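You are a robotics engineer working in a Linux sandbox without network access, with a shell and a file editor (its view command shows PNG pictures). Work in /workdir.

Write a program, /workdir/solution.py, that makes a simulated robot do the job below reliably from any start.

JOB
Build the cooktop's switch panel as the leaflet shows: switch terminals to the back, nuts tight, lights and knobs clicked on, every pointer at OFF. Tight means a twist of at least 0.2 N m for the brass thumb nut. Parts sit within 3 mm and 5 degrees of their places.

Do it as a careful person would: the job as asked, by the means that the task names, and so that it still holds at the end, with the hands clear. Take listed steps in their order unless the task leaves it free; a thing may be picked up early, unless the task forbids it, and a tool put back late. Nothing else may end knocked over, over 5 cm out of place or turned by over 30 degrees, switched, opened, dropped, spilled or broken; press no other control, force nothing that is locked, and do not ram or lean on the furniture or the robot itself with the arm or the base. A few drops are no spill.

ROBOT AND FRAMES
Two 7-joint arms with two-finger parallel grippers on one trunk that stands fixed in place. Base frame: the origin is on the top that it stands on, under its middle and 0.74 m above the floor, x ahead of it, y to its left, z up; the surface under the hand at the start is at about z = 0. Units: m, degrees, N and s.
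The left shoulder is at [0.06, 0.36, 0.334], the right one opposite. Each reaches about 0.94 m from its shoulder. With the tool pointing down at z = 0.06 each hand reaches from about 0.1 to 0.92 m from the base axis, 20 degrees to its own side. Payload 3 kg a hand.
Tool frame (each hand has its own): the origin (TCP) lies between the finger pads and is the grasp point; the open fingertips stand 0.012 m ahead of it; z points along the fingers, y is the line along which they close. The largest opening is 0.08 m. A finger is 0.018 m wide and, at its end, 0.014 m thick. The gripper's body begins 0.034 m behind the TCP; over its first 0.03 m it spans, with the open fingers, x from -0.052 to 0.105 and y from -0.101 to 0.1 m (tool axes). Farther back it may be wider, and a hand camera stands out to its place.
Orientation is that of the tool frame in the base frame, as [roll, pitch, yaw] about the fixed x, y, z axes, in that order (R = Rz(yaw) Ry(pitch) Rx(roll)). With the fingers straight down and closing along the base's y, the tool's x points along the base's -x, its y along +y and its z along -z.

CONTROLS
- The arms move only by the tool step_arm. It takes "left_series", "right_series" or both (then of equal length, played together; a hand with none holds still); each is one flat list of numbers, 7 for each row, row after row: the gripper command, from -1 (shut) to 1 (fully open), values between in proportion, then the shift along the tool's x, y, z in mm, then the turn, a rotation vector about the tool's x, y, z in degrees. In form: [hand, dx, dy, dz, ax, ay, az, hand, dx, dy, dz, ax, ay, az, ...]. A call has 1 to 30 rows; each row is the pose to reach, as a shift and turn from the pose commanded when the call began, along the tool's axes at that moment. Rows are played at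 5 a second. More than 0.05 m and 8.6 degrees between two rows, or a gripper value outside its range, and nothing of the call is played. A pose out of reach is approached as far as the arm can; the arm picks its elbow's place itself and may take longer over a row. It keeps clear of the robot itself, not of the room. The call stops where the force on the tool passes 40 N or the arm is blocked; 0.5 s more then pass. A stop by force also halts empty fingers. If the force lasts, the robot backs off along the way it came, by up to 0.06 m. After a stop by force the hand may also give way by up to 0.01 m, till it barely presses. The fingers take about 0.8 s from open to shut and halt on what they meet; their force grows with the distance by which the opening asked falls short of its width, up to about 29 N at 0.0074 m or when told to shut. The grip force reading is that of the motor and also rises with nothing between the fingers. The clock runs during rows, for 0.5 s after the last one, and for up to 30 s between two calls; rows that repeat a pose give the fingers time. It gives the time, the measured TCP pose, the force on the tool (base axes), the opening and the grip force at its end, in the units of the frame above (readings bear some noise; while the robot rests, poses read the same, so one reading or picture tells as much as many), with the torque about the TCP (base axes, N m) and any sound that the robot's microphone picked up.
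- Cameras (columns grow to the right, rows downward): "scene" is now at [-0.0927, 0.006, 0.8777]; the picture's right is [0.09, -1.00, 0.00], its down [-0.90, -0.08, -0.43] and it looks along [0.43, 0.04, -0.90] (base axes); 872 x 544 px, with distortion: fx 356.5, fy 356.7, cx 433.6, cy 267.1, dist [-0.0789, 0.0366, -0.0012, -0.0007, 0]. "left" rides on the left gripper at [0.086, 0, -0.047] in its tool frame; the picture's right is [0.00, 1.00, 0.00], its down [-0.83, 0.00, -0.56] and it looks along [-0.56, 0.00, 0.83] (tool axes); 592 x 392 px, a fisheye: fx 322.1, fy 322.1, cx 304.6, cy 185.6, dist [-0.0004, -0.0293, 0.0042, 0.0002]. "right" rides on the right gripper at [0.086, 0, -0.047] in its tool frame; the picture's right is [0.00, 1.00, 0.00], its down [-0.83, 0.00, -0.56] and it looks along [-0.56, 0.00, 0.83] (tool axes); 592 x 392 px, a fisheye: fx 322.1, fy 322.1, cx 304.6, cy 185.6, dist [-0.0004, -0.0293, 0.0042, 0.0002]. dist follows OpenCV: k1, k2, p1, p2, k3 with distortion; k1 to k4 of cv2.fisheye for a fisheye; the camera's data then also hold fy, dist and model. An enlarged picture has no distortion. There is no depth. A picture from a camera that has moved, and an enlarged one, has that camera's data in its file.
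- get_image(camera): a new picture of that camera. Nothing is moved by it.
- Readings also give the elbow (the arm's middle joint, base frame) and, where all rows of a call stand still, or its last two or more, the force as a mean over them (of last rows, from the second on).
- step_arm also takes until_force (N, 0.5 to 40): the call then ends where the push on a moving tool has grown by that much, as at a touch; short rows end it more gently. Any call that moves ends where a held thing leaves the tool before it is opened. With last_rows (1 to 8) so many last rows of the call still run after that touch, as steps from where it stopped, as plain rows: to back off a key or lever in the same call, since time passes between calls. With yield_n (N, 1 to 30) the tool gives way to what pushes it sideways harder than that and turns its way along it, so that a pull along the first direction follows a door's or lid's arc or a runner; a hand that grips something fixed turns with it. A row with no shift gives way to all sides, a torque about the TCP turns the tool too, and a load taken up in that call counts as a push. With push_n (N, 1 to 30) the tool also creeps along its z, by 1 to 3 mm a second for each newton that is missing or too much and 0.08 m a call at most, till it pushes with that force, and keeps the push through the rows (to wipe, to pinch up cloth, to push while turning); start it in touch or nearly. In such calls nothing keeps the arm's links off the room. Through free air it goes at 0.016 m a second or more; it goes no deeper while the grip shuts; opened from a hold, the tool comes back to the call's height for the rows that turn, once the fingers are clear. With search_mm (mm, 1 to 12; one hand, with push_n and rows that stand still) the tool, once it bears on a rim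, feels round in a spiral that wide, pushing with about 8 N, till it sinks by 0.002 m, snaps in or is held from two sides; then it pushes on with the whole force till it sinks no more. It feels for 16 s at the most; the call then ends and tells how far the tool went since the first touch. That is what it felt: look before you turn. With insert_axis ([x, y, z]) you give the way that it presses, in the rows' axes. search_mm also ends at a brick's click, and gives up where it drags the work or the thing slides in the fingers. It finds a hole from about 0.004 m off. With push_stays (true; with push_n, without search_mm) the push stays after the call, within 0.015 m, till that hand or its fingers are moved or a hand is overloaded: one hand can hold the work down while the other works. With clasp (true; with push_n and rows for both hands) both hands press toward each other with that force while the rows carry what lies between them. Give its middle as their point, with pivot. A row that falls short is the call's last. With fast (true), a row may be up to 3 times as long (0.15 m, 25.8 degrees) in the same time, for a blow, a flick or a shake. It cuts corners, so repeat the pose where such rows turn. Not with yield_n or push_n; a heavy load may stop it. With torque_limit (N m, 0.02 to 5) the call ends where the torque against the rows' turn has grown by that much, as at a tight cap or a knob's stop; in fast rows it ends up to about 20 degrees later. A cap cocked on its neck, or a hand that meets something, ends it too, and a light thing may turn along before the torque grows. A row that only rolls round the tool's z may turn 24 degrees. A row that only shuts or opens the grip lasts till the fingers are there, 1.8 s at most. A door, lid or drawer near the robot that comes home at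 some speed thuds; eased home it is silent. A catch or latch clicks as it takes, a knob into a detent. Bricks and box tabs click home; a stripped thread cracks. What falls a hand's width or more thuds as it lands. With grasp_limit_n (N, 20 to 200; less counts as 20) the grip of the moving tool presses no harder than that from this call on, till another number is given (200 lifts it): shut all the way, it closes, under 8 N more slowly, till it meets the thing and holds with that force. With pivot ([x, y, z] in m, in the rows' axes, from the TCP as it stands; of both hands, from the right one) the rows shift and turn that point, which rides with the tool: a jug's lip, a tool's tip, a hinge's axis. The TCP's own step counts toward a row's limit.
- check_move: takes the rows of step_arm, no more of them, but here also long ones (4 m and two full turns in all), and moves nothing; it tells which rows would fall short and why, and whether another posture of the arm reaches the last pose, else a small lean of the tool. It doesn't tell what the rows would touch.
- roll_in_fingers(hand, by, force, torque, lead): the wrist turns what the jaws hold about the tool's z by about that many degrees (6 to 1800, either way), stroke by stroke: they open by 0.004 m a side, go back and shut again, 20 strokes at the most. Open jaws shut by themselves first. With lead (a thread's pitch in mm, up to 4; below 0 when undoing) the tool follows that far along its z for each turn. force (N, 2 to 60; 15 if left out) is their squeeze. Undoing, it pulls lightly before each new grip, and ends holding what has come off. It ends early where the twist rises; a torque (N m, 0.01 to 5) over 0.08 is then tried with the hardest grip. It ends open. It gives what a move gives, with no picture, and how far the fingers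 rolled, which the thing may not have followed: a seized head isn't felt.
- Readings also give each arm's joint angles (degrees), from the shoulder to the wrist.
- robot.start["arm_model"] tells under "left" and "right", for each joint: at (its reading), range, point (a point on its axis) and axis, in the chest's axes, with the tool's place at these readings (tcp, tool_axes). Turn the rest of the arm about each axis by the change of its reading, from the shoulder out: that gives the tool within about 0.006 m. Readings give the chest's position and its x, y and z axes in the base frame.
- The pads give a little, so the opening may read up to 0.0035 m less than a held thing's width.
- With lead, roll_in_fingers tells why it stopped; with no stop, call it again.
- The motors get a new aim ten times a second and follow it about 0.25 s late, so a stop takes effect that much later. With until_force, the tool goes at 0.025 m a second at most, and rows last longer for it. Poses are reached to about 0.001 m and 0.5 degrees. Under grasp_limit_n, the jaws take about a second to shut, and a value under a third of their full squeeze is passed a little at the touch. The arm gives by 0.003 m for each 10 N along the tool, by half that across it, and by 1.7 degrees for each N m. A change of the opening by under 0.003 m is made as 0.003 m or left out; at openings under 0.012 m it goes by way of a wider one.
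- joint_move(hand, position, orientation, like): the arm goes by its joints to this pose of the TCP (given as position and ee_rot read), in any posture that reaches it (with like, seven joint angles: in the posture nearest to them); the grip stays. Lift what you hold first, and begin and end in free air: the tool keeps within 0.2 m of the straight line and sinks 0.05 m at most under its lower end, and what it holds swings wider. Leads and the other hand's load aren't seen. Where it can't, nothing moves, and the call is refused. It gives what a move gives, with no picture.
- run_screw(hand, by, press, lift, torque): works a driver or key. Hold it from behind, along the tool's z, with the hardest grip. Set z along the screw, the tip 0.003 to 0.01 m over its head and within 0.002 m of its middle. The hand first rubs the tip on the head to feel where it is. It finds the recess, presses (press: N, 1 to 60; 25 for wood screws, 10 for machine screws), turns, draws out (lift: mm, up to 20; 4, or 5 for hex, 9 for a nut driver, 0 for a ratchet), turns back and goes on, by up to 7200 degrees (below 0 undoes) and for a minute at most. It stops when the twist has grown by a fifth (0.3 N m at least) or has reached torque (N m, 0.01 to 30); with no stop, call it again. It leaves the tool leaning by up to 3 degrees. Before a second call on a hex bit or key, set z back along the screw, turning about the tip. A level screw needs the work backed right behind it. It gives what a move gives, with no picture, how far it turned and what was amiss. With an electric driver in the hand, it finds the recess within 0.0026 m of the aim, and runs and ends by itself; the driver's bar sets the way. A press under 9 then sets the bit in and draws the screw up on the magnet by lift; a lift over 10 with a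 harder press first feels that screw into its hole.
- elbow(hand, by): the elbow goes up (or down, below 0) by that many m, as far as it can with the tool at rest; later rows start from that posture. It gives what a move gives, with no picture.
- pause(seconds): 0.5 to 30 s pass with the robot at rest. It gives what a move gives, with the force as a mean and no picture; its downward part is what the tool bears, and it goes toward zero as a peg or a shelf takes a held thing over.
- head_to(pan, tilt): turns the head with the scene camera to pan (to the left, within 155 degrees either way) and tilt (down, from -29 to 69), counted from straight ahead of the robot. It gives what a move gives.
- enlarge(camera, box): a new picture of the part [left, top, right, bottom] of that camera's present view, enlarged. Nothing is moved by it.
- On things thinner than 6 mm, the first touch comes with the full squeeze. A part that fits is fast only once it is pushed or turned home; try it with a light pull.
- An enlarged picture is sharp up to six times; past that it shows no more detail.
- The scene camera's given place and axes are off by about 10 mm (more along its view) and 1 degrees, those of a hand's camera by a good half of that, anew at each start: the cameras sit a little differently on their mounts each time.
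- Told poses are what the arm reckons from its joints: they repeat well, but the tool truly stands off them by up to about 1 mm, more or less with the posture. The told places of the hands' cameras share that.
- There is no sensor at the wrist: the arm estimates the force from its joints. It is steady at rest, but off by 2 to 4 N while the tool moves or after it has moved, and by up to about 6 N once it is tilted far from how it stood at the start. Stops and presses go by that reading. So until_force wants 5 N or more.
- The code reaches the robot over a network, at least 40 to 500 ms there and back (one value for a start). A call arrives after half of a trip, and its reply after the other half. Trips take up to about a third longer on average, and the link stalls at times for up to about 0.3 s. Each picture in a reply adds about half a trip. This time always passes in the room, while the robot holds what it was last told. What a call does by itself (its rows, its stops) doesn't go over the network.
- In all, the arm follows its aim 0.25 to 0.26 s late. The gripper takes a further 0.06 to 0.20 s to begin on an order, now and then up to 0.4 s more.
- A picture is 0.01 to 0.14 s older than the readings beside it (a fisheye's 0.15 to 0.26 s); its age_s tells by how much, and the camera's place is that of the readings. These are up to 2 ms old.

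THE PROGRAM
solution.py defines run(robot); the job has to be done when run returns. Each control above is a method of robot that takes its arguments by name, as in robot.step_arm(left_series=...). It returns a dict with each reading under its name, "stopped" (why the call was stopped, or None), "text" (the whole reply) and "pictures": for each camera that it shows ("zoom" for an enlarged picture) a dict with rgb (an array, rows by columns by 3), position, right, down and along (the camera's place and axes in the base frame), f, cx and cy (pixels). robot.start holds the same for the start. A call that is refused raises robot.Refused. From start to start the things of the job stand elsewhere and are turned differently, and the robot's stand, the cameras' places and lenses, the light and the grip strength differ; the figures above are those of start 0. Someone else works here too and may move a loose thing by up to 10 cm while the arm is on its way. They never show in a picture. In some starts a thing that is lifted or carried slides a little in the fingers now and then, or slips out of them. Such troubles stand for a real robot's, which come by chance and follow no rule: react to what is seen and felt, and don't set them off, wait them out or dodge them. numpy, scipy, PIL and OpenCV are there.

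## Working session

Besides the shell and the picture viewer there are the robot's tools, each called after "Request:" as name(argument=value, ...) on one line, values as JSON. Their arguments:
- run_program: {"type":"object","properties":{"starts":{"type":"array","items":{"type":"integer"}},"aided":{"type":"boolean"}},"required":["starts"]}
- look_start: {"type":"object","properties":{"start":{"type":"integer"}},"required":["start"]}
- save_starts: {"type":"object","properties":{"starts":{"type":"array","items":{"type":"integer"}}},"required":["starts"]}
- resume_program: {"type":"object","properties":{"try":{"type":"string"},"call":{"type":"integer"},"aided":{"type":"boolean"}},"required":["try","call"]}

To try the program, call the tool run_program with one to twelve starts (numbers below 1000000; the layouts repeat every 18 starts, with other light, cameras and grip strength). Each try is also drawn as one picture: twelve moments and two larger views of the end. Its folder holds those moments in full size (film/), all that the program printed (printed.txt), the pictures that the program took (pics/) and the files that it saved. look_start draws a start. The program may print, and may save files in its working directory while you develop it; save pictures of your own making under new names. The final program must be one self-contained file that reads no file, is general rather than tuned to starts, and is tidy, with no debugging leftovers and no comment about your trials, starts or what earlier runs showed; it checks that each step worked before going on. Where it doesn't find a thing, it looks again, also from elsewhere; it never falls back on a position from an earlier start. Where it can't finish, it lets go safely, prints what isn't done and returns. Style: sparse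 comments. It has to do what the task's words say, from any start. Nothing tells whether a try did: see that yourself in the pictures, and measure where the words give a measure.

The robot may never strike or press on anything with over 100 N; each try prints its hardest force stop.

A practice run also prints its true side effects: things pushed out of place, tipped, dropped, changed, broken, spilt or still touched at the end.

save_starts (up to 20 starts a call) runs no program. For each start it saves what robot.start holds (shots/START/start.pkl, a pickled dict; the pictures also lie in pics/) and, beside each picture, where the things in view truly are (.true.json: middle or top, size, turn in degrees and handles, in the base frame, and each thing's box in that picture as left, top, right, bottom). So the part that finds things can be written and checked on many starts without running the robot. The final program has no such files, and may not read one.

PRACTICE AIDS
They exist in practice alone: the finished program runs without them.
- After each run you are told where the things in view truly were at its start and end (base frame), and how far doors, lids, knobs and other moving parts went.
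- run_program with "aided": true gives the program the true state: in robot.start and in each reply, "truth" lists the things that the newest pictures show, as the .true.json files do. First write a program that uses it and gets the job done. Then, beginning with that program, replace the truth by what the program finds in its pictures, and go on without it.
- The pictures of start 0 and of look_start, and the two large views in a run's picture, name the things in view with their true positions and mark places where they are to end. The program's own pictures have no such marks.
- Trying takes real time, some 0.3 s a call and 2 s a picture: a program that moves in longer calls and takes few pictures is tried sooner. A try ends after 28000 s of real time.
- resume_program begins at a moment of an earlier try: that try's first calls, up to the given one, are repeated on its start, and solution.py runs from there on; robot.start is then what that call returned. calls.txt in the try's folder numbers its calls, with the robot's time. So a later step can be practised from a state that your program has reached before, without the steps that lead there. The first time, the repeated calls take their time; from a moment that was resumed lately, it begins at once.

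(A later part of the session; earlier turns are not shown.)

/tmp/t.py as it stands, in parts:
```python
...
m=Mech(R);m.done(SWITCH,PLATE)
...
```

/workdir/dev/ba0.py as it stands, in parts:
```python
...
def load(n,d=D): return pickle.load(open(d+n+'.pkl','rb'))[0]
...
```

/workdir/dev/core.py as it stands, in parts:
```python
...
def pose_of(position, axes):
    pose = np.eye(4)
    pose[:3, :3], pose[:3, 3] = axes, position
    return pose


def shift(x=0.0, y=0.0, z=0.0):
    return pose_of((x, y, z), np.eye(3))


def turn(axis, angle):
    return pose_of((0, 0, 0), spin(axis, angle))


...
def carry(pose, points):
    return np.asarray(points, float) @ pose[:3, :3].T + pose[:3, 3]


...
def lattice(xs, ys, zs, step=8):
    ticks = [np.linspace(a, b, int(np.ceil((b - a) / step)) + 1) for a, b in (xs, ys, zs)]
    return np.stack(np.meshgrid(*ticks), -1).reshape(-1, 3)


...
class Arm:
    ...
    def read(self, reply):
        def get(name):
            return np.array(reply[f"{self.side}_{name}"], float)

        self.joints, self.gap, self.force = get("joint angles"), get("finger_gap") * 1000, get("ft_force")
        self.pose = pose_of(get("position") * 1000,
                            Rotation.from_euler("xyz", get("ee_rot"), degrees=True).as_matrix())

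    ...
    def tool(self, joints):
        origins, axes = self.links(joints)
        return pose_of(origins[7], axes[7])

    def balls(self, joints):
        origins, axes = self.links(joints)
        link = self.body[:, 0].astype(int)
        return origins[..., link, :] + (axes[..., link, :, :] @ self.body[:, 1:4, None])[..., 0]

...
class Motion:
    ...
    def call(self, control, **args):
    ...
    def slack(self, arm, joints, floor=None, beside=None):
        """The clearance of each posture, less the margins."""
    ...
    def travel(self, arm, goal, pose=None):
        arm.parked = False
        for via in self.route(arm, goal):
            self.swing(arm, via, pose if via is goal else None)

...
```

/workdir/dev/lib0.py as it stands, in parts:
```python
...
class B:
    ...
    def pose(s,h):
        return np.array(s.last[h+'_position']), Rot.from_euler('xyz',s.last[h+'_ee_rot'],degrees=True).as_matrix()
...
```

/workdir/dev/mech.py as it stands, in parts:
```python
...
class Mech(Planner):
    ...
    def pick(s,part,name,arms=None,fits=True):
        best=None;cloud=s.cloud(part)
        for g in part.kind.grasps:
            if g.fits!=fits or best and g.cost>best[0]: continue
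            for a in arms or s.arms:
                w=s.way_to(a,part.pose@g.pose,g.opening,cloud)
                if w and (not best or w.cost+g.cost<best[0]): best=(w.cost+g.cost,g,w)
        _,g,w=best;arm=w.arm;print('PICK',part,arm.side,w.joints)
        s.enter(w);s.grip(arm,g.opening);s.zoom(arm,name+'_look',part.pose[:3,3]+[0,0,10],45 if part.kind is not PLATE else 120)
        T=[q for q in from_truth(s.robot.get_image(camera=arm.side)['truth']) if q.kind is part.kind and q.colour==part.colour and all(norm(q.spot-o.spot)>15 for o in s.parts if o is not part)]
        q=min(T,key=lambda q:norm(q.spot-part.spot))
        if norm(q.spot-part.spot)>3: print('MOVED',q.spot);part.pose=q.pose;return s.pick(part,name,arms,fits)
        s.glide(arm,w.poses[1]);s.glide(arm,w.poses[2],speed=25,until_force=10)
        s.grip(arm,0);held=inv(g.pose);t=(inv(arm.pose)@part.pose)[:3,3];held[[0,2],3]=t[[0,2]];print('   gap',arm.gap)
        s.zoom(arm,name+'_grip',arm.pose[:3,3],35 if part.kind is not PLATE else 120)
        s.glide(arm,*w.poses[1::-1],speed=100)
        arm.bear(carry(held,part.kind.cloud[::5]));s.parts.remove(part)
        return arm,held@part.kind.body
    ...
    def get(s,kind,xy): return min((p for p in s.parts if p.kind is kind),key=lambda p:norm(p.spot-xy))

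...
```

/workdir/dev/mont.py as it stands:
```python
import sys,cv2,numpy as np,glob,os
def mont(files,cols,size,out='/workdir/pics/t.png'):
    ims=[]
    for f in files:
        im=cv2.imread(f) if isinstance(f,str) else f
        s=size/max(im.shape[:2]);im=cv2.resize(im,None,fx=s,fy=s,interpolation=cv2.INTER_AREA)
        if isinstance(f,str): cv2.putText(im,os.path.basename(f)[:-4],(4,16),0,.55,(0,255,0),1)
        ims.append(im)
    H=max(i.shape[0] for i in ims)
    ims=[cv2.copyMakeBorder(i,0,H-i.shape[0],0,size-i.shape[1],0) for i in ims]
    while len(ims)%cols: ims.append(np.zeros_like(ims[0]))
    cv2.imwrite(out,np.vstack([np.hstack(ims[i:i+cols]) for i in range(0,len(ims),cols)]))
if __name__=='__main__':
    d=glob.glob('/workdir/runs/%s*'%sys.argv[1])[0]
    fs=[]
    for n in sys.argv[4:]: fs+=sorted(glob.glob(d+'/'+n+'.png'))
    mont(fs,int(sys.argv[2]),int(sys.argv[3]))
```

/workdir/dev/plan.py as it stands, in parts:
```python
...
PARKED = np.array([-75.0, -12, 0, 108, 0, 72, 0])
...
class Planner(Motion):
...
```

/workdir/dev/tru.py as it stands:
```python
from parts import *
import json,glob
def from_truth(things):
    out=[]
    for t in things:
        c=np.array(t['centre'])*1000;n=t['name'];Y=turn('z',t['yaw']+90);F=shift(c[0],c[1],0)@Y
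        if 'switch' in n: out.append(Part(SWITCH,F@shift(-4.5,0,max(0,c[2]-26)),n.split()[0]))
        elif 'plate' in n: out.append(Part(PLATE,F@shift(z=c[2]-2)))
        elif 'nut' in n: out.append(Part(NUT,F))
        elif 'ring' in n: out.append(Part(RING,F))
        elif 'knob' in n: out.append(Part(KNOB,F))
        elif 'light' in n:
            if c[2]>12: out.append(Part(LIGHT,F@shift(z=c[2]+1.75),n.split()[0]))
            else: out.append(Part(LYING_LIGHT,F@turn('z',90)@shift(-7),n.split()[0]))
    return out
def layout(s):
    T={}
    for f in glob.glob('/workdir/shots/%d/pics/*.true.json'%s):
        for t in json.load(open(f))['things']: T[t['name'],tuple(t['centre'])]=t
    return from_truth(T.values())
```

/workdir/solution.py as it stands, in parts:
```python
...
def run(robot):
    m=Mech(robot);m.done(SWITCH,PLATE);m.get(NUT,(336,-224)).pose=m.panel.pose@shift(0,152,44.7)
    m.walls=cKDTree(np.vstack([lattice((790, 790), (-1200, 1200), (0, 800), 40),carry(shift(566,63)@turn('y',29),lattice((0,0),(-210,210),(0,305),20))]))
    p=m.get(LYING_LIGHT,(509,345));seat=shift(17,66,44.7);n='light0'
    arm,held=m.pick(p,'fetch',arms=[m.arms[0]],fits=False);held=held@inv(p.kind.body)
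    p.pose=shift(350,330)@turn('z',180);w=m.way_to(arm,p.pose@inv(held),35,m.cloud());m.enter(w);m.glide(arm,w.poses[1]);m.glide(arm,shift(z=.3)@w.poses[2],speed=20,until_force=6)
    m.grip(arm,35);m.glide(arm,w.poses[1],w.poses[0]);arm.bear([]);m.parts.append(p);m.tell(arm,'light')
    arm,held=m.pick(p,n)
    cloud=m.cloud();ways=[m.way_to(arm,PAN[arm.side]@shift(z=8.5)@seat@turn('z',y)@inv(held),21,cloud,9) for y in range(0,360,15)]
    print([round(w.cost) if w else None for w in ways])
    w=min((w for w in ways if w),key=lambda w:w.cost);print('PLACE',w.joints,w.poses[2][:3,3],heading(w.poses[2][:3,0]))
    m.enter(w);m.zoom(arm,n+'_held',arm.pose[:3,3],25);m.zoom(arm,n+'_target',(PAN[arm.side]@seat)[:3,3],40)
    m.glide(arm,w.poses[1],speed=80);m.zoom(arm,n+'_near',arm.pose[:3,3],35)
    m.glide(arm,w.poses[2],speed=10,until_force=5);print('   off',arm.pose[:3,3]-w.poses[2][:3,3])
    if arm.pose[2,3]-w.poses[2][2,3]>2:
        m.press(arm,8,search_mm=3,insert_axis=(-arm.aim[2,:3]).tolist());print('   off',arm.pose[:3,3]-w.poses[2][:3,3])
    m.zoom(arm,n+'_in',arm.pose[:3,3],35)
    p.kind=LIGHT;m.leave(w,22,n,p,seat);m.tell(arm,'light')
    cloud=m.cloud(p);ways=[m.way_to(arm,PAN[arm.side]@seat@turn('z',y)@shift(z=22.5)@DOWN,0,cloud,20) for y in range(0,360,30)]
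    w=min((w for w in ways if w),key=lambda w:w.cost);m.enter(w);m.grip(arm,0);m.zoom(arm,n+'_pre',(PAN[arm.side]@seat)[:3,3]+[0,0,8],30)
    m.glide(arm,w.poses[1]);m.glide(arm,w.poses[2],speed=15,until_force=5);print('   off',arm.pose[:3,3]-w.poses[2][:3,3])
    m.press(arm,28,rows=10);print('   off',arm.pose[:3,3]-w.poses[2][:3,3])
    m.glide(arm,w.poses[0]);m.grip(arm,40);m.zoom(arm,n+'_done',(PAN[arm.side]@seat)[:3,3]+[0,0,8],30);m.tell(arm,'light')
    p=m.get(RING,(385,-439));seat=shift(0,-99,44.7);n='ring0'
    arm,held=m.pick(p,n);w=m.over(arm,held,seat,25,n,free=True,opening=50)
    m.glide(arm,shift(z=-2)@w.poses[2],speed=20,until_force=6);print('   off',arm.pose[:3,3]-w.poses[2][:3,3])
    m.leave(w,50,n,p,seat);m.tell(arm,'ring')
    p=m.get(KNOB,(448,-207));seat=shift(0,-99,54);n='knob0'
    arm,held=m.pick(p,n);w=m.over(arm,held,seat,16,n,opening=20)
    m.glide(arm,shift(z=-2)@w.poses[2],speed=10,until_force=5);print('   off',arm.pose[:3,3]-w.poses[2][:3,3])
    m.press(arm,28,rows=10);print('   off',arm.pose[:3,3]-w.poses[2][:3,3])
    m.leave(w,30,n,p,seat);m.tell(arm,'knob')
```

View /workdir/pics/t.png

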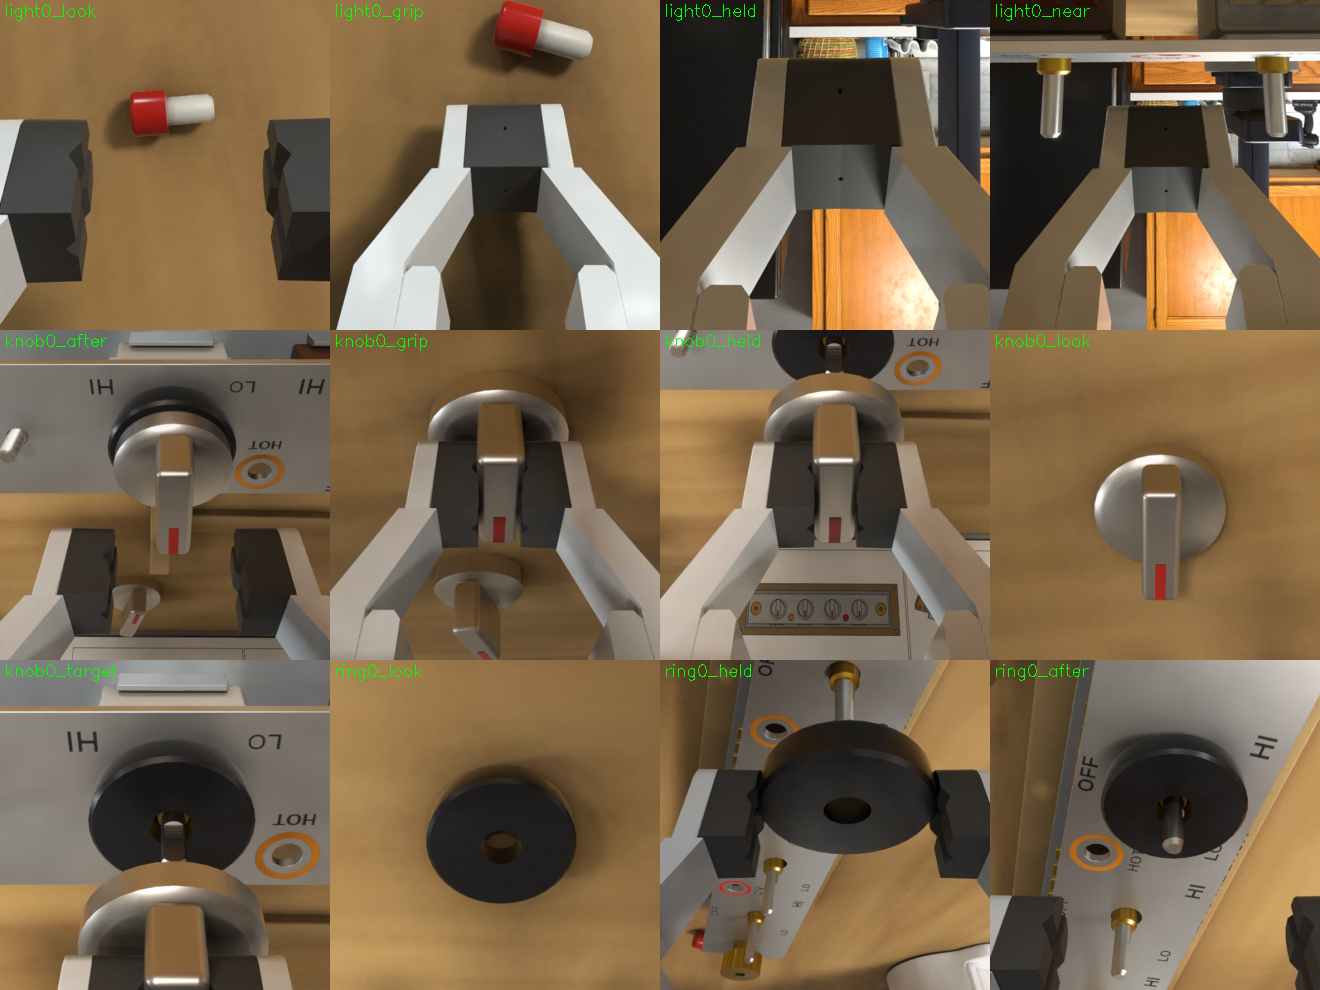

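```bash
cd /workdir/runs/025_start0; ls pics | head -40 | tr '\n' ' '; python3 - <<'E'
import pickle
for n in ['fetch_look','fetch_grip','light0_look','light0_grip','light0_held','light0_near','light0_after','light0_done']:
    p,r,t=pickle.load(open(n+'.pkl','rb'));print(n,r['clock'],[(x['centre'],x['yaw'],x['tilt'],x['size']) for x in t if 'red' in x['name']],r['left_position'],r['left_ee_rot'])
E
cd /workdir; python3 - <<'E'
import sys,glob;sys.path.insert(0,'dev')
from mont import mont
f=sorted(glob.glob('runs/025_start0/pics/*.png'));print([x[-14:] for x in f[:16]])
f=[x for x in f if any(k in x for k in('159_','165_','166_','174_'))]
mont(f,2,600)
E
```

```text
175_zoom.json 175_zoom.png 176_left.json 176_left.png 181_zoom.json 181_zoom.png 194_left.json 194_left.png 201_zoom.json 201_zoom.png 202_left.json 202_left.png 209_zoom.json 209_zoom.png 210_left.json 210_left.png 215_zoom.json 215_zoom.png 221_zoom.json 221_zoom.png 222_zoom.json 222_zoom.png 224_zoom.json 224_zoom.png 226_zoom.json 226_zoom.png 229_zoom.json 229_zoom.png 230_left.json 230_left.png 235_zoom.json 235_zoom.png 241_zoom.json 241_zoom.png 242_left.json 242_left.png 249_zoom.json 249_zoom.png 250_right.json 250_right.png fetch_look 372.3 [([0.509, 0.352, 0.007], -89.0, 92, [0.013, 0.013, 0.024])] [0.5089, 0.3528, 0.0932] [180.0, -0.1, -179.0]
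fetch_grip 377.6 [([0.509, 0.353, 0.007], -77.0, 91, [0.013, 0.013, 0.024])] [0.5093, 0.3528, 0.0141] [180.0, -0.1, -179.0]
light0_look 412.6 [([0.343, 0.332, 0.007], 83.0, 92, [0.013, 0.013, 0.024])] [0.3446, 0.3405, 0.0931] [179.7, -45.8, -96.7]
light0_grip 418.5 [([0.329, 0.313, 0.007], -116.0, 92, [0.013, 0.013, 0.024])] [0.3434, 0.3411, 0.0162] [179.7, -45.8, -96.7]
light0_held 429.8 [([0.329, 0.313, 0.007], -116.0, 92, [0.013, 0.013, 0.024])] [0.3302, 0.1008, 0.1187] [-180.0, 44.1, 0.2]
light0_near 432.1 [([0.329, 0.313, 0.007], -116.0, 92, [0.013, 0.013, 0.024])] [0.3298, 0.1014, 0.0694] [-180.0, 44.0, 0.0]
light0_after 436.9 [([0.329, 0.313, 0.007], -116.0, 92, [0.013, 0.013, 0.024])] [0.3297, 0.1013, 0.1182] [-180.0, 43.9, 0.1]
light0_done 450.6 [([0.329, 0.313, 0.007], -116.0, 92, [0.013, 0.013, 0.024])] [0.3213, 0.1008, 0.0878] [-179.9, 0.1, -0.2]
['s/175_zoom.png', 's/176_left.png', 's/181_zoom.png', 's/194_left.png', 's/201_zoom.png', 's/202_left.png', 's/209_zoom.png', 's/210_left.png', 's/215_zoom.png', 's/221_zoom.png', 's/222_zoom.png', 's/224_zoom.png', 's/226_zoom.png', 's/229_zoom.png', 's/230_left.png', 's/235_zoom.png']Traceback (most recent call last):
  File "<stdin>", line 5, in <module>
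  File "/workdir/dev/mont.py", line 9, in mont
    H=max(i.shape[0] for i in ims)
ValueError: max() iterable argument is empty
```

```bash
cd /workdir; python3 - <<'E'
s=open('solution.py').read()
a=s.index("    arm,held=m.pick(p,'fetch'");b=s.index("    arm,held=m.pick(p,n)\n")
s=s[:a]+"    p.pose=shift(350,332)@turn('z',180)\n"+s[b:]
s=s[:s.index("    p=m.get(RING")]
open('solution.py','w').write(s)
s=open('dev/mech.py').read()
s=s.replace("if norm(q.spot-part.spot)>3:","if norm(q.spot-part.spot)>3 and part.kind is not LYING_LIGHT:")
open('dev/mech.py','w').write(s)
E
```

```text
(no output)
```

Request:
resume_program(try="025_start0", call=159, aided=true)

```text
start 0: the program ran to its end; ended at 448 s after 38 calls; force stops 0; side effects: none; picture: runs/026_start0/film.png
truly, at the start (base frame, m): brown burner switch middle [0.207, 0.241, 0.026], turned -116.0 degrees; white burner switch middle [0.246, 0.351, 0.026], turned 112.0 degrees; brown burner switch middle [0.382, 0.298, 0.026], turned -73.0 degrees; white burner switch middle [0.397, 0.392, 0.026], turned -135.0 degrees; dial plate middle [0.408, 0.057, 0.018], turned -92.0 degrees; dial ring middle [0.226, -0.22, 0.005], turned -76.0 degrees; dial ring middle [0.263, -0.414, 0.005], turned 158.0 degrees; dial ring middle [0.15, -0.053, 0.005], turned -158.0 degrees; dial ring middle [0.385, -0.439, 0.005], turned -59.0 degrees; brass thumb nut middle [0.24, -0.295, 0.008], turned 20.0 degrees; brass thumb nut middle [0.336, -0.224, 0.008], turned 157.0 degrees; red pilot light middle [0.509, 0.352, 0.007], turned -89.0 degrees; orange pilot light middle [0.504, 0.239, 0.006], turned 20.0 degrees; burner knob middle [0.448, -0.207, 0.012], turned -97.0 degrees; burner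 knob middle [0.391, -0.324, 0.012], turned -101.0 degrees; burner knob middle [0.486, -0.088, 0.012], turned 73.0 degrees
truly, at the end (base frame, m): brown burner switch middle [0.308, 0.002, 0.041], turned -90.0 degrees; white burner switch middle [0.307, -0.064, 0.041], turned -89.0 degrees; brown burner switch middle [0.307, 0.135, 0.041], turned -90.0 degrees; white burner switch middle [0.308, 0.068, 0.041], turned -90.0 degrees; dial plate middle [0.303, 0.035, 0.043], turned -90.0 degrees; dial ring middle [0.226, -0.22, 0.005], turned -76.0 degrees; dial ring middle [0.263, -0.414, 0.005], turned 158.0 degrees; dial ring middle [0.15, -0.053, 0.005], turned -158.0 degrees; dial ring middle [0.385, -0.439, 0.005], turned -59.0 degrees; brass thumb nut middle [0.24, -0.295, 0.008], turned 20.0 degrees; brass thumb nut middle [0.303, 0.187, 0.052], turned 153.0 degrees; red pilot light middle [0.32, 0.101, 0.043], turned -57.0 degrees; burner knob middle [0.448, -0.207, 0.012], turned -97.0 degrees; burner knob middle [0.391, -0.324, 0.012], turned -101.0 degrees; burner knob middle [0.486, -0.088, 0.012], turned 73.0 degrees; burner knob middle [0.546, -0.226, 0.012], turned -82.0 degrees
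PICK red light left [  4.4  13.8  -0.5 143.3   3.1  68.9   1.5]
   gap 11.2
[19, None, None, None, None, None, None, None, None, None, None, None, None, None, None, 67, None, None, None, None, None, 14, 15, None]
PLACE [  48.6   18.9   -3.7  128.3    0.9   76.8 -181. ] [327.4  94.1  60.8] -45.00000000000003
   step_arm l [327.1  94.3  65. ] F [-1.9 -0.6 -0.2] gap 11.2 423.3 stopped in row 5 (left hand): the force on the tool changed by as much as was asked
   off [-0.3  0.2  4.2]
   step_arm l [326.5  93.8  59.4] F [-1.3 -0.1  1.5] gap 11.2 430.1 the left tool went since the first touch: [-0.0007, -0.0006, 0.0001] | stopped in row 3 (left hand): it sank and bears again, or is held from two sides
   off [-0.9 -0.3 -1.4]
   truth [([0.32, 0.101, 0.044], -57.0, 0), ([0.504, 0.239, 0.007], 20.0, 92)]
   step_arm l [320.9 101.1  68.5] F [ 0.  -0.2  1.7] gap 0.0 442.3 stopped in row 7 (left hand): the force on the tool changed by as much as was asked
   off [0.3 0.1 1.3]
   step_arm l [320.9 101.   67. ] F [-6.6  6.3 28.1] gap 0.0 445.0 heard: snap
   off [ 0.3  0.  -0.2]
   truth [([0.32, 0.101, 0.043], -57.0, 0), ([0.504, 0.239, 0.007], 20.0, 92)]
```

```bash
cd /workdir; python3 dev/mont.py 026 4 330 light0_look light0_grip light0_held light0_near light0_in light0_after light0_pre light0_done
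```

```text
(no output)
```

View /workdir/pics/t.png

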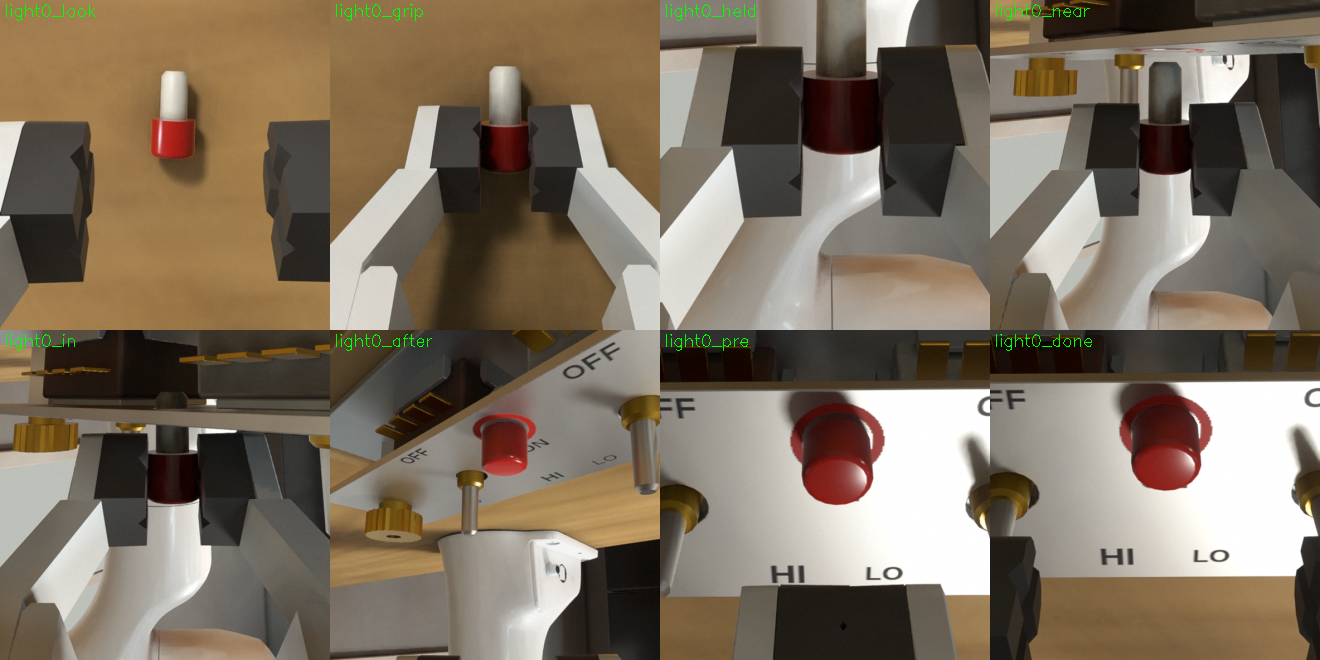

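```bash
cd /workdir; python3 - <<'E'
import pickle,glob,collections
c={}
for f in glob.glob('runs/0*/*.pkl'):
    try: p,r,t=pickle.load(open(f,'rb'))
    except Exception: continue
    for x in t or []: c.setdefault(x['name'],(f[5:8],x['centre'],x['size'],x['yaw']))
for k,v in c.items(): print(k,v)
p=pickle.load(open('shots/0/start.pkl','rb'));print({k:v for k,v in p['pictures']['left'].items() if k!='rgb'});print({k:v for k,v in p['pictures']['scene'].items() if k!='rgb'})
print([ (s,pickle.load(open('shots/%d/start.pkl'%s,'rb'))['head pan, tilt']) for s in range(0,18,3)])
E
cat > /tmp/t.py <<'E'
import sys;sys.path.insert(0,'/workdir/dev')
from plan import *
from tru import *
import pickle
class R: start=pickle.load(open('/workdir/shots/0/start.pkl','rb'))
m=Planner(R);eye=np.array([-93,6,878.])
P=np.array([p.pose[:3,3] for s in range(18) for p in layout(s)])
for q in (PARKED,[-20,-65,0,140,0,120,0],[-10,-60,0,130,0,120,0],[0,-70,0,135,0,130,0],[-30,-60,0,130,0,120,0],[-120,10,0,110,0,60,0],[-140,20,0,100,0,60,0]):
    q=np.array(q,float);hid=np.zeros(len(P),bool)
    for a in m.arms:
        B=a.balls(q);r=a.body[:,4];d=P-eye;d/=norm(d,axis=1)[:,None];v=B-eye
        hid|=((v**2).sum(1)-(d@v.T)**2<(r+8)**2).any(1)
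    print(q,hid.sum(),m.arms[1].tool(q)[:3,3].round(),m.slack(m.arms[1],q[None],72,q))
E
python3 /tmp/t.py
```

```text
brown burner switch ('026', [0.308, 0.002, 0.041], [0.04, 0.053, 0.052], -90.0)
white burner switch ('026', [0.307, -0.064, 0.041], [0.04, 0.053, 0.052], -89.0)
dial plate ('026', [0.303, 0.035, 0.043], [0.34, 0.058, 0.003], -90.0)
dial ring ('026', [0.226, -0.22, 0.005], [0.042, 0.042, 0.009], -76.0)
brass thumb nut ('026', [0.24, -0.295, 0.008], [0.026, 0.026, 0.015], 20.0)
red pilot light ('026', [0.321, 0.101, 0.109], [0.013, 0.013, 0.024], -61.0)
orange pilot light ('026', [0.504, 0.239, 0.007], [0.013, 0.013, 0.024], 20.0)
burner knob ('026', [0.448, -0.207, 0.012], [0.037, 0.035, 0.024], -97.0)
plate rest ('026', [0.408, 0.057, 0.008], [0.262, 0.07, 0.016], -92.0)
lamp holder ('026', [0.463, 0.315, 0.01], [0.08, 0.036, 0.02], -90.0)
panel leaflet ('020', [0.644, 0.063, 0.133], [0.42, 0.193, 0.265], -90.0)
{'position': array([0.436 , 0.286 , 0.3066]), 'right': array([-2.e-04,  1.e+00, -0.e+00]), 'down': array([8.264e-01, 2.000e-04, 5.632e-01]), 'along': array([ 5.632e-01,  1.000e-04, -8.264e-01]), 'f': 322.1, 'cx': 304.6, 'cy': 185.6, 'fy': 322.1, 'dist': array([-0.0004, -0.0293,  0.0042,  0.0002]), 'model': 'fisheye', 'age_s': 0.227}
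{'position': array([-0.0927,  0.006 ,  0.8777]), 'right': array([ 0.0879, -0.9961,  0.    ]), 'down': array([-0.9006, -0.0795, -0.4273]), 'along': array([ 0.4256,  0.0376, -0.9041]), 'f': 356.5, 'cx': 433.6, 'cy': 267.1, 'fy': 356.7, 'dist': array([-0.0789,  0.0366, -0.0012, -0.0007,  0.    ]), 'model': 'radial', 'age_s': 0.109}
[(0, [5.0, 64.7]), (3, [-17.8, 63.6]), (6, [-10.4, 65.0]), (9, [-21.4, 61.5]), (12, [4.6, 65.8]), (15, [-36.5, 61.8])]
[-75. -12.   0. 108.   0.  72.   0.] 50 [ 198. -876.  518.] [174.89097307]
[-20. -65.   0. 140.   0. 120.   0.] 26 [ 182. -404.  499.] [118.93490387]
[-10. -60.   0. 130.   0. 120.   0.] 26 [ 209. -386.  553.] [141.42136864]
[  0. -70.   0. 135.   0. 130.   0.] 25 [ 136. -360.  534.] [123.30016002]
[-30. -60.   0. 130.   0. 120.   0.] 32 [ 191. -435.  553.] [97.55826111]
[-120.   10.    0.  110.    0.   60.    0.] 38 [-239. -878.  304.] [172.30289964]
[-140.   20.    0.  100.    0.   60.    0.] 33 [-436. -776.  275.] [184.29243389]
```

```bash
cd /workdir; cat > dev/view.py <<'E'
from plan import *


# ---------------------------------------------------------------- pictures

class View:
    """A picture and the camera that took it."""

    def __init__(self, picture):
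        self.rgb = picture["rgb"]
        self.size = np.array(self.rgb.shape[1::-1])
        self.focus = np.array([picture["f"], picture.get("fy", picture["f"])])
        self.centre = np.array([picture["cx"], picture["cy"]])
        self.model, self.dist = picture.get("model"), picture.get("dist")
        axes = Rotation.from_matrix(np.stack([picture[k] for k in ("right", "down", "along")], 1)).as_matrix()
        self.told = self.pose = pose_of(np.array(picture["position"]) * 1000, axes)

    def project(self, points, pose=None):
        p = carry(inv(self.pose if pose is None else pose), points)
        x = p[..., :2] / np.maximum(p[..., 2:], 1)
        r = norm(x, axis=-1, keepdims=True) + 1e-9
        if self.model == "fisheye":
            t = np.arctan(r)
            x = x / r * t * np.polyval([*self.dist[::-1], 1], t * t)
        elif self.model == "radial":
            x = x * (1 + self.dist[0] * r ** 2 + self.dist[1] * r ** 4)
        return x * self.focus + self.centre

    def shows(self, pixels, margin=2):
        return ((pixels > margin) & (pixels < self.size - 1 - margin)).all(-1)
E
cat > solution.py <<'E'
import sys; sys.path.insert(0,'/workdir/dev')
from view import *
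import pickle
STOWED=np.array([-10.,-62,0,132,0,120,0])
def run(robot):
    m=Planner(robot)
    for a in m.arms: m.travel(a,STOWED)
    m.call('head_to',pan=-10,tilt=62)
    r=m.call('get_image',camera='scene');raw=View(r['pictures']['scene']);out=[(r['pictures']['scene'],r.get('truth'))]
    for x in (170,510):
        for y in (420,0,-420,-840):
            u=raw.project(lattice((x-200,x+200),(y-250,y+250),(0,0),100))
            box=np.r_[np.maximum(u.min(0),0),np.minimum(u.max(0),raw.size)].astype(int).tolist()
            r=m.call('enlarge',camera='scene',box=box);out.append((r['pictures']['zoom'],r.get('truth')))
    pickle.dump((out,[a.joints for a in m.arms]),open('survey.pkl','wb'))
E
```

```text
(no output)
```

Request:
run_program(starts=[0,1,2], aided=true)

```text
start 0: the program ran to its end; ended at 9 s after 12 calls; force stops 0; side effects: none; picture: runs/027_start0/film.png
truly, at the start (base frame, m): brown burner switch middle [0.207, 0.241, 0.026], turned -116.0 degrees; white burner switch middle [0.246, 0.351, 0.026], turned 112.0 degrees; brown burner switch middle [0.382, 0.298, 0.026], turned -73.0 degrees; white burner switch middle [0.397, 0.392, 0.026], turned -135.0 degrees; dial plate middle [0.408, 0.057, 0.018], turned -92.0 degrees; dial ring middle [0.226, -0.22, 0.005], turned -76.0 degrees; dial ring middle [0.263, -0.414, 0.005], turned 158.0 degrees; dial ring middle [0.15, -0.053, 0.005], turned -158.0 degrees; dial ring middle [0.385, -0.439, 0.005], turned -59.0 degrees; brass thumb nut middle [0.24, -0.295, 0.008], turned 20.0 degrees; brass thumb nut middle [0.336, -0.224, 0.008], turned 157.0 degrees; red pilot light middle [0.509, 0.352, 0.007], turned -89.0 degrees; orange pilot light middle [0.504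, 0.239, 0.006], turned 20.0 degrees; burner knob middle [0.448, -0.207, 0.012], turned -97.0 degrees; burner knob middle [0.391, -0.324, 0.012], turned -101.0 degrees; burner knob middle [0.486, -0.088, 0.012], turned 73.0 degrees
truly, at the end (base frame, m): brown burner switch middle [0.207, 0.241, 0.026], turned -116.0 degrees; white burner switch middle [0.246, 0.351, 0.026], turned 112.0 degrees; brown burner switch middle [0.382, 0.298, 0.026], turned -73.0 degrees; white burner switch middle [0.397, 0.392, 0.026], turned -135.0 degrees; dial plate middle [0.408, 0.057, 0.018], turned -92.0 degrees; dial ring middle [0.226, -0.22, 0.005], turned -76.0 degrees; dial ring middle [0.263, -0.414, 0.005], turned 158.0 degrees; dial ring middle [0.15, -0.053, 0.005], turned -158.0 degrees; dial ring middle [0.385, -0.439, 0.005], turned -59.0 degrees; brass thumb nut middle [0.24, -0.295, 0.008], turned 20.0 degrees; brass thumb nut middle [0.336, -0.224, 0.008], turned 157.0 degrees; red pilot light middle [0.509, 0.352, 0.007], turned -89.0 degrees; orange pilot light middle [0.504, 0.239, 0.006], turned 20.0 degrees; burner knob middle [0.448, -0.207, 0.012], turned -97.0 degrees; burner knob middle [0.391, -0.324, 0.012], turned -101.0 degrees; burner knob middle [0.486, -0.088, 0.012], turned 73.0 degrees

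start 1: the program ran to its end; ended at 10 s after 12 calls; force stops 0; side effects: none; picture: runs/027_start1/film.png
truly, at the start (base frame, m): brown burner switch middle [0.303, 0.395, 0.026], turned -88.0 degrees; white burner switch middle [0.168, 0.486, 0.026], turned -91.0 degrees; brown burner switch middle [0.388, 0.382, 0.026], turned 160.0 degrees; white burner switch middle [0.32, 0.489, 0.026], turned 11.0 degrees; dial plate middle [0.407, 0.163, 0.018], turned -90.0 degrees; dial ring middle [0.51, 0.076, 0.005], turned 110.0 degrees; dial ring middle [0.183, -0.196, 0.005], turned 68.0 degrees; dial ring middle [0.403, -0.335, 0.005], turned -95.0 degrees; dial ring middle [0.171, 0.075, 0.005], turned 140.0 degrees; brass thumb nut middle [0.279, -0.306, 0.008], turned 173.0 degrees; brass thumb nut middle [0.282, -0.214, 0.008], turned -67.0 degrees; red pilot light middle [0.513, 0.463, 0.006], turned 5.0 degrees; orange pilot light middle [0.423, 0.484, 0.007], turned 169.0 degrees; burner knob middle [0.388, -0.103, 0.012], turned -143.0 degrees; burner knob middle [0.428, -0.193, 0.012], turned -68.0 degrees; burner knob middle [0.457, -0.106, 0.012], turned 143.0 degrees
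truly, at the end (base frame, m): brown burner switch middle [0.303, 0.395, 0.026], turned -88.0 degrees; white burner switch middle [0.168, 0.486, 0.026], turned -91.0 degrees; brown burner switch middle [0.388, 0.382, 0.026], turned 160.0 degrees; white burner switch middle [0.32, 0.489, 0.026], turned 11.0 degrees; dial plate middle [0.407, 0.163, 0.018], turned -90.0 degrees; dial ring middle [0.51, 0.076, 0.005], turned 110.0 degrees; dial ring middle [0.183, -0.196, 0.005], turned 68.0 degrees; dial ring middle [0.403, -0.335, 0.005], turned -95.0 degrees; dial ring middle [0.171, 0.075, 0.005], turned 140.0 degrees; brass thumb nut middle [0.279, -0.306, 0.008], turned 173.0 degrees; brass thumb nut middle [0.282, -0.214, 0.008], turned -67.0 degrees; red pilot light middle [0.513, 0.463, 0.006], turned 5.0 degrees; orange pilot light middle [0.423, 0.484, 0.007], turned 169.0 degrees; burner knob middle [0.388, -0.103, 0.012], turned -143.0 degrees; burner knob middle [0.428, -0.193, 0.012], turned -68.0 degrees; burner knob middle [0.457, -0.106, 0.012], turned 143.0 degrees

start 2: the program ran to its end; ended at 15 s after 14 calls; force stops 0; side effects: none; picture: runs/027_start2/film.png
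truly, at the start (base frame, m): brown burner switch middle [0.146, -0.219, 0.026], turned 110.0 degrees; white burner switch middle [0.287, -0.16, 0.026], turned -132.0 degrees; brown burner switch middle [0.399, -0.228, 0.026], turned 77.0 degrees; white burner switch middle [0.369, -0.065, 0.026], turned -69.0 degrees; dial plate middle [0.454, -0.494, 0.018], turned -100.0 degrees; dial ring middle [0.196, -0.918, 0.005], turned -43.0 degrees; dial ring middle [0.19, -0.628, 0.005], turned -6.0 degrees; dial ring middle [0.269, -0.811, 0.005], turned -36.0 degrees; dial ring middle [0.308, -0.962, 0.005], turned -7.0 degrees; brass thumb nut middle [0.179, -0.842, 0.008], turned -134.0 degrees; brass thumb nut middle [0.276, -0.875, 0.008], turned -30.0 degrees; red pilot light middle [0.415, -0.135, 0.007], turned 127.0 degrees; orange pilot light middle [0.458, -0.285, 0.007], turned -120.0 degrees; burner knob middle [0.37, -0.72, 0.012], turned -67.0 degrees; burner knob middle [0.458, -0.815, 0.012], turned 39.0 degrees; burner knob middle [0.514, -0.734, 0.012], turned -161.0 degrees
truly, at the end (base frame, m): brown burner switch middle [0.146, -0.219, 0.026], turned 110.0 degrees; white burner switch middle [0.287, -0.16, 0.026], turned -132.0 degrees; brown burner switch middle [0.399, -0.228, 0.026], turned 77.0 degrees; white burner switch middle [0.369, -0.065, 0.026], turned -69.0 degrees; dial plate middle [0.454, -0.494, 0.018], turned -100.0 degrees; dial ring middle [0.196, -0.918, 0.005], turned -43.0 degrees; dial ring middle [0.19, -0.628, 0.005], turned -6.0 degrees; dial ring middle [0.269, -0.811, 0.005], turned -36.0 degrees; dial ring middle [0.308, -0.962, 0.005], turned -7.0 degrees; brass thumb nut middle [0.179, -0.842, 0.008],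 turned -134.0 degrees; brass thumb nut middle [0.276, -0.875, 0.008], turned -30.0 degrees; red pilot light middle [0.415, -0.135, 0.007], turned 127.0 degrees; orange pilot light middle [0.458, -0.285, 0.007], turned -120.0 degrees; burner knob middle [0.37, -0.72, 0.012], turned -67.0 degrees; burner knob middle [0.458, -0.815, 0.012], turned 39.0 degrees; burner knob middle [0.514, -0.734, 0.012], turned -161.0 degrees
```

```bash
cd /workdir; python3 - <<'E'
import sys,pickle;sys.path.insert(0,'dev')
from mont import mont
out,_=pickle.load(open('runs/027_start2/survey.pkl','rb'))
print([(round(p['f']),round(p['cx']),round(p['cy']),p['along'].round(2).tolist()) for p,_ in out])
mont([p['rgb'][...,::-1].copy() for p,_ in [out[i] for i in (0,6,7,8,3,4)]],3,520)
E
```

```text
[(447, 434, 267, [0.46, -0.08, -0.88]), (939, 975, -40, [0.46, -0.08, -0.88]), (1018, 478, 23, [0.46, -0.08, -0.88]), (1072, -4, 89, [0.46, -0.08, -0.88]), (1169, -354, 163, [0.46, -0.08, -0.88]), (1303, 1139, 299, [0.46, -0.08, -0.88]), (1407, 566, 386, [0.46, -0.08, -0.88]), (1500, -2, 479, [0.46, -0.08, -0.88]), (1482, -528, 559, [0.46, -0.08, -0.88])]
```

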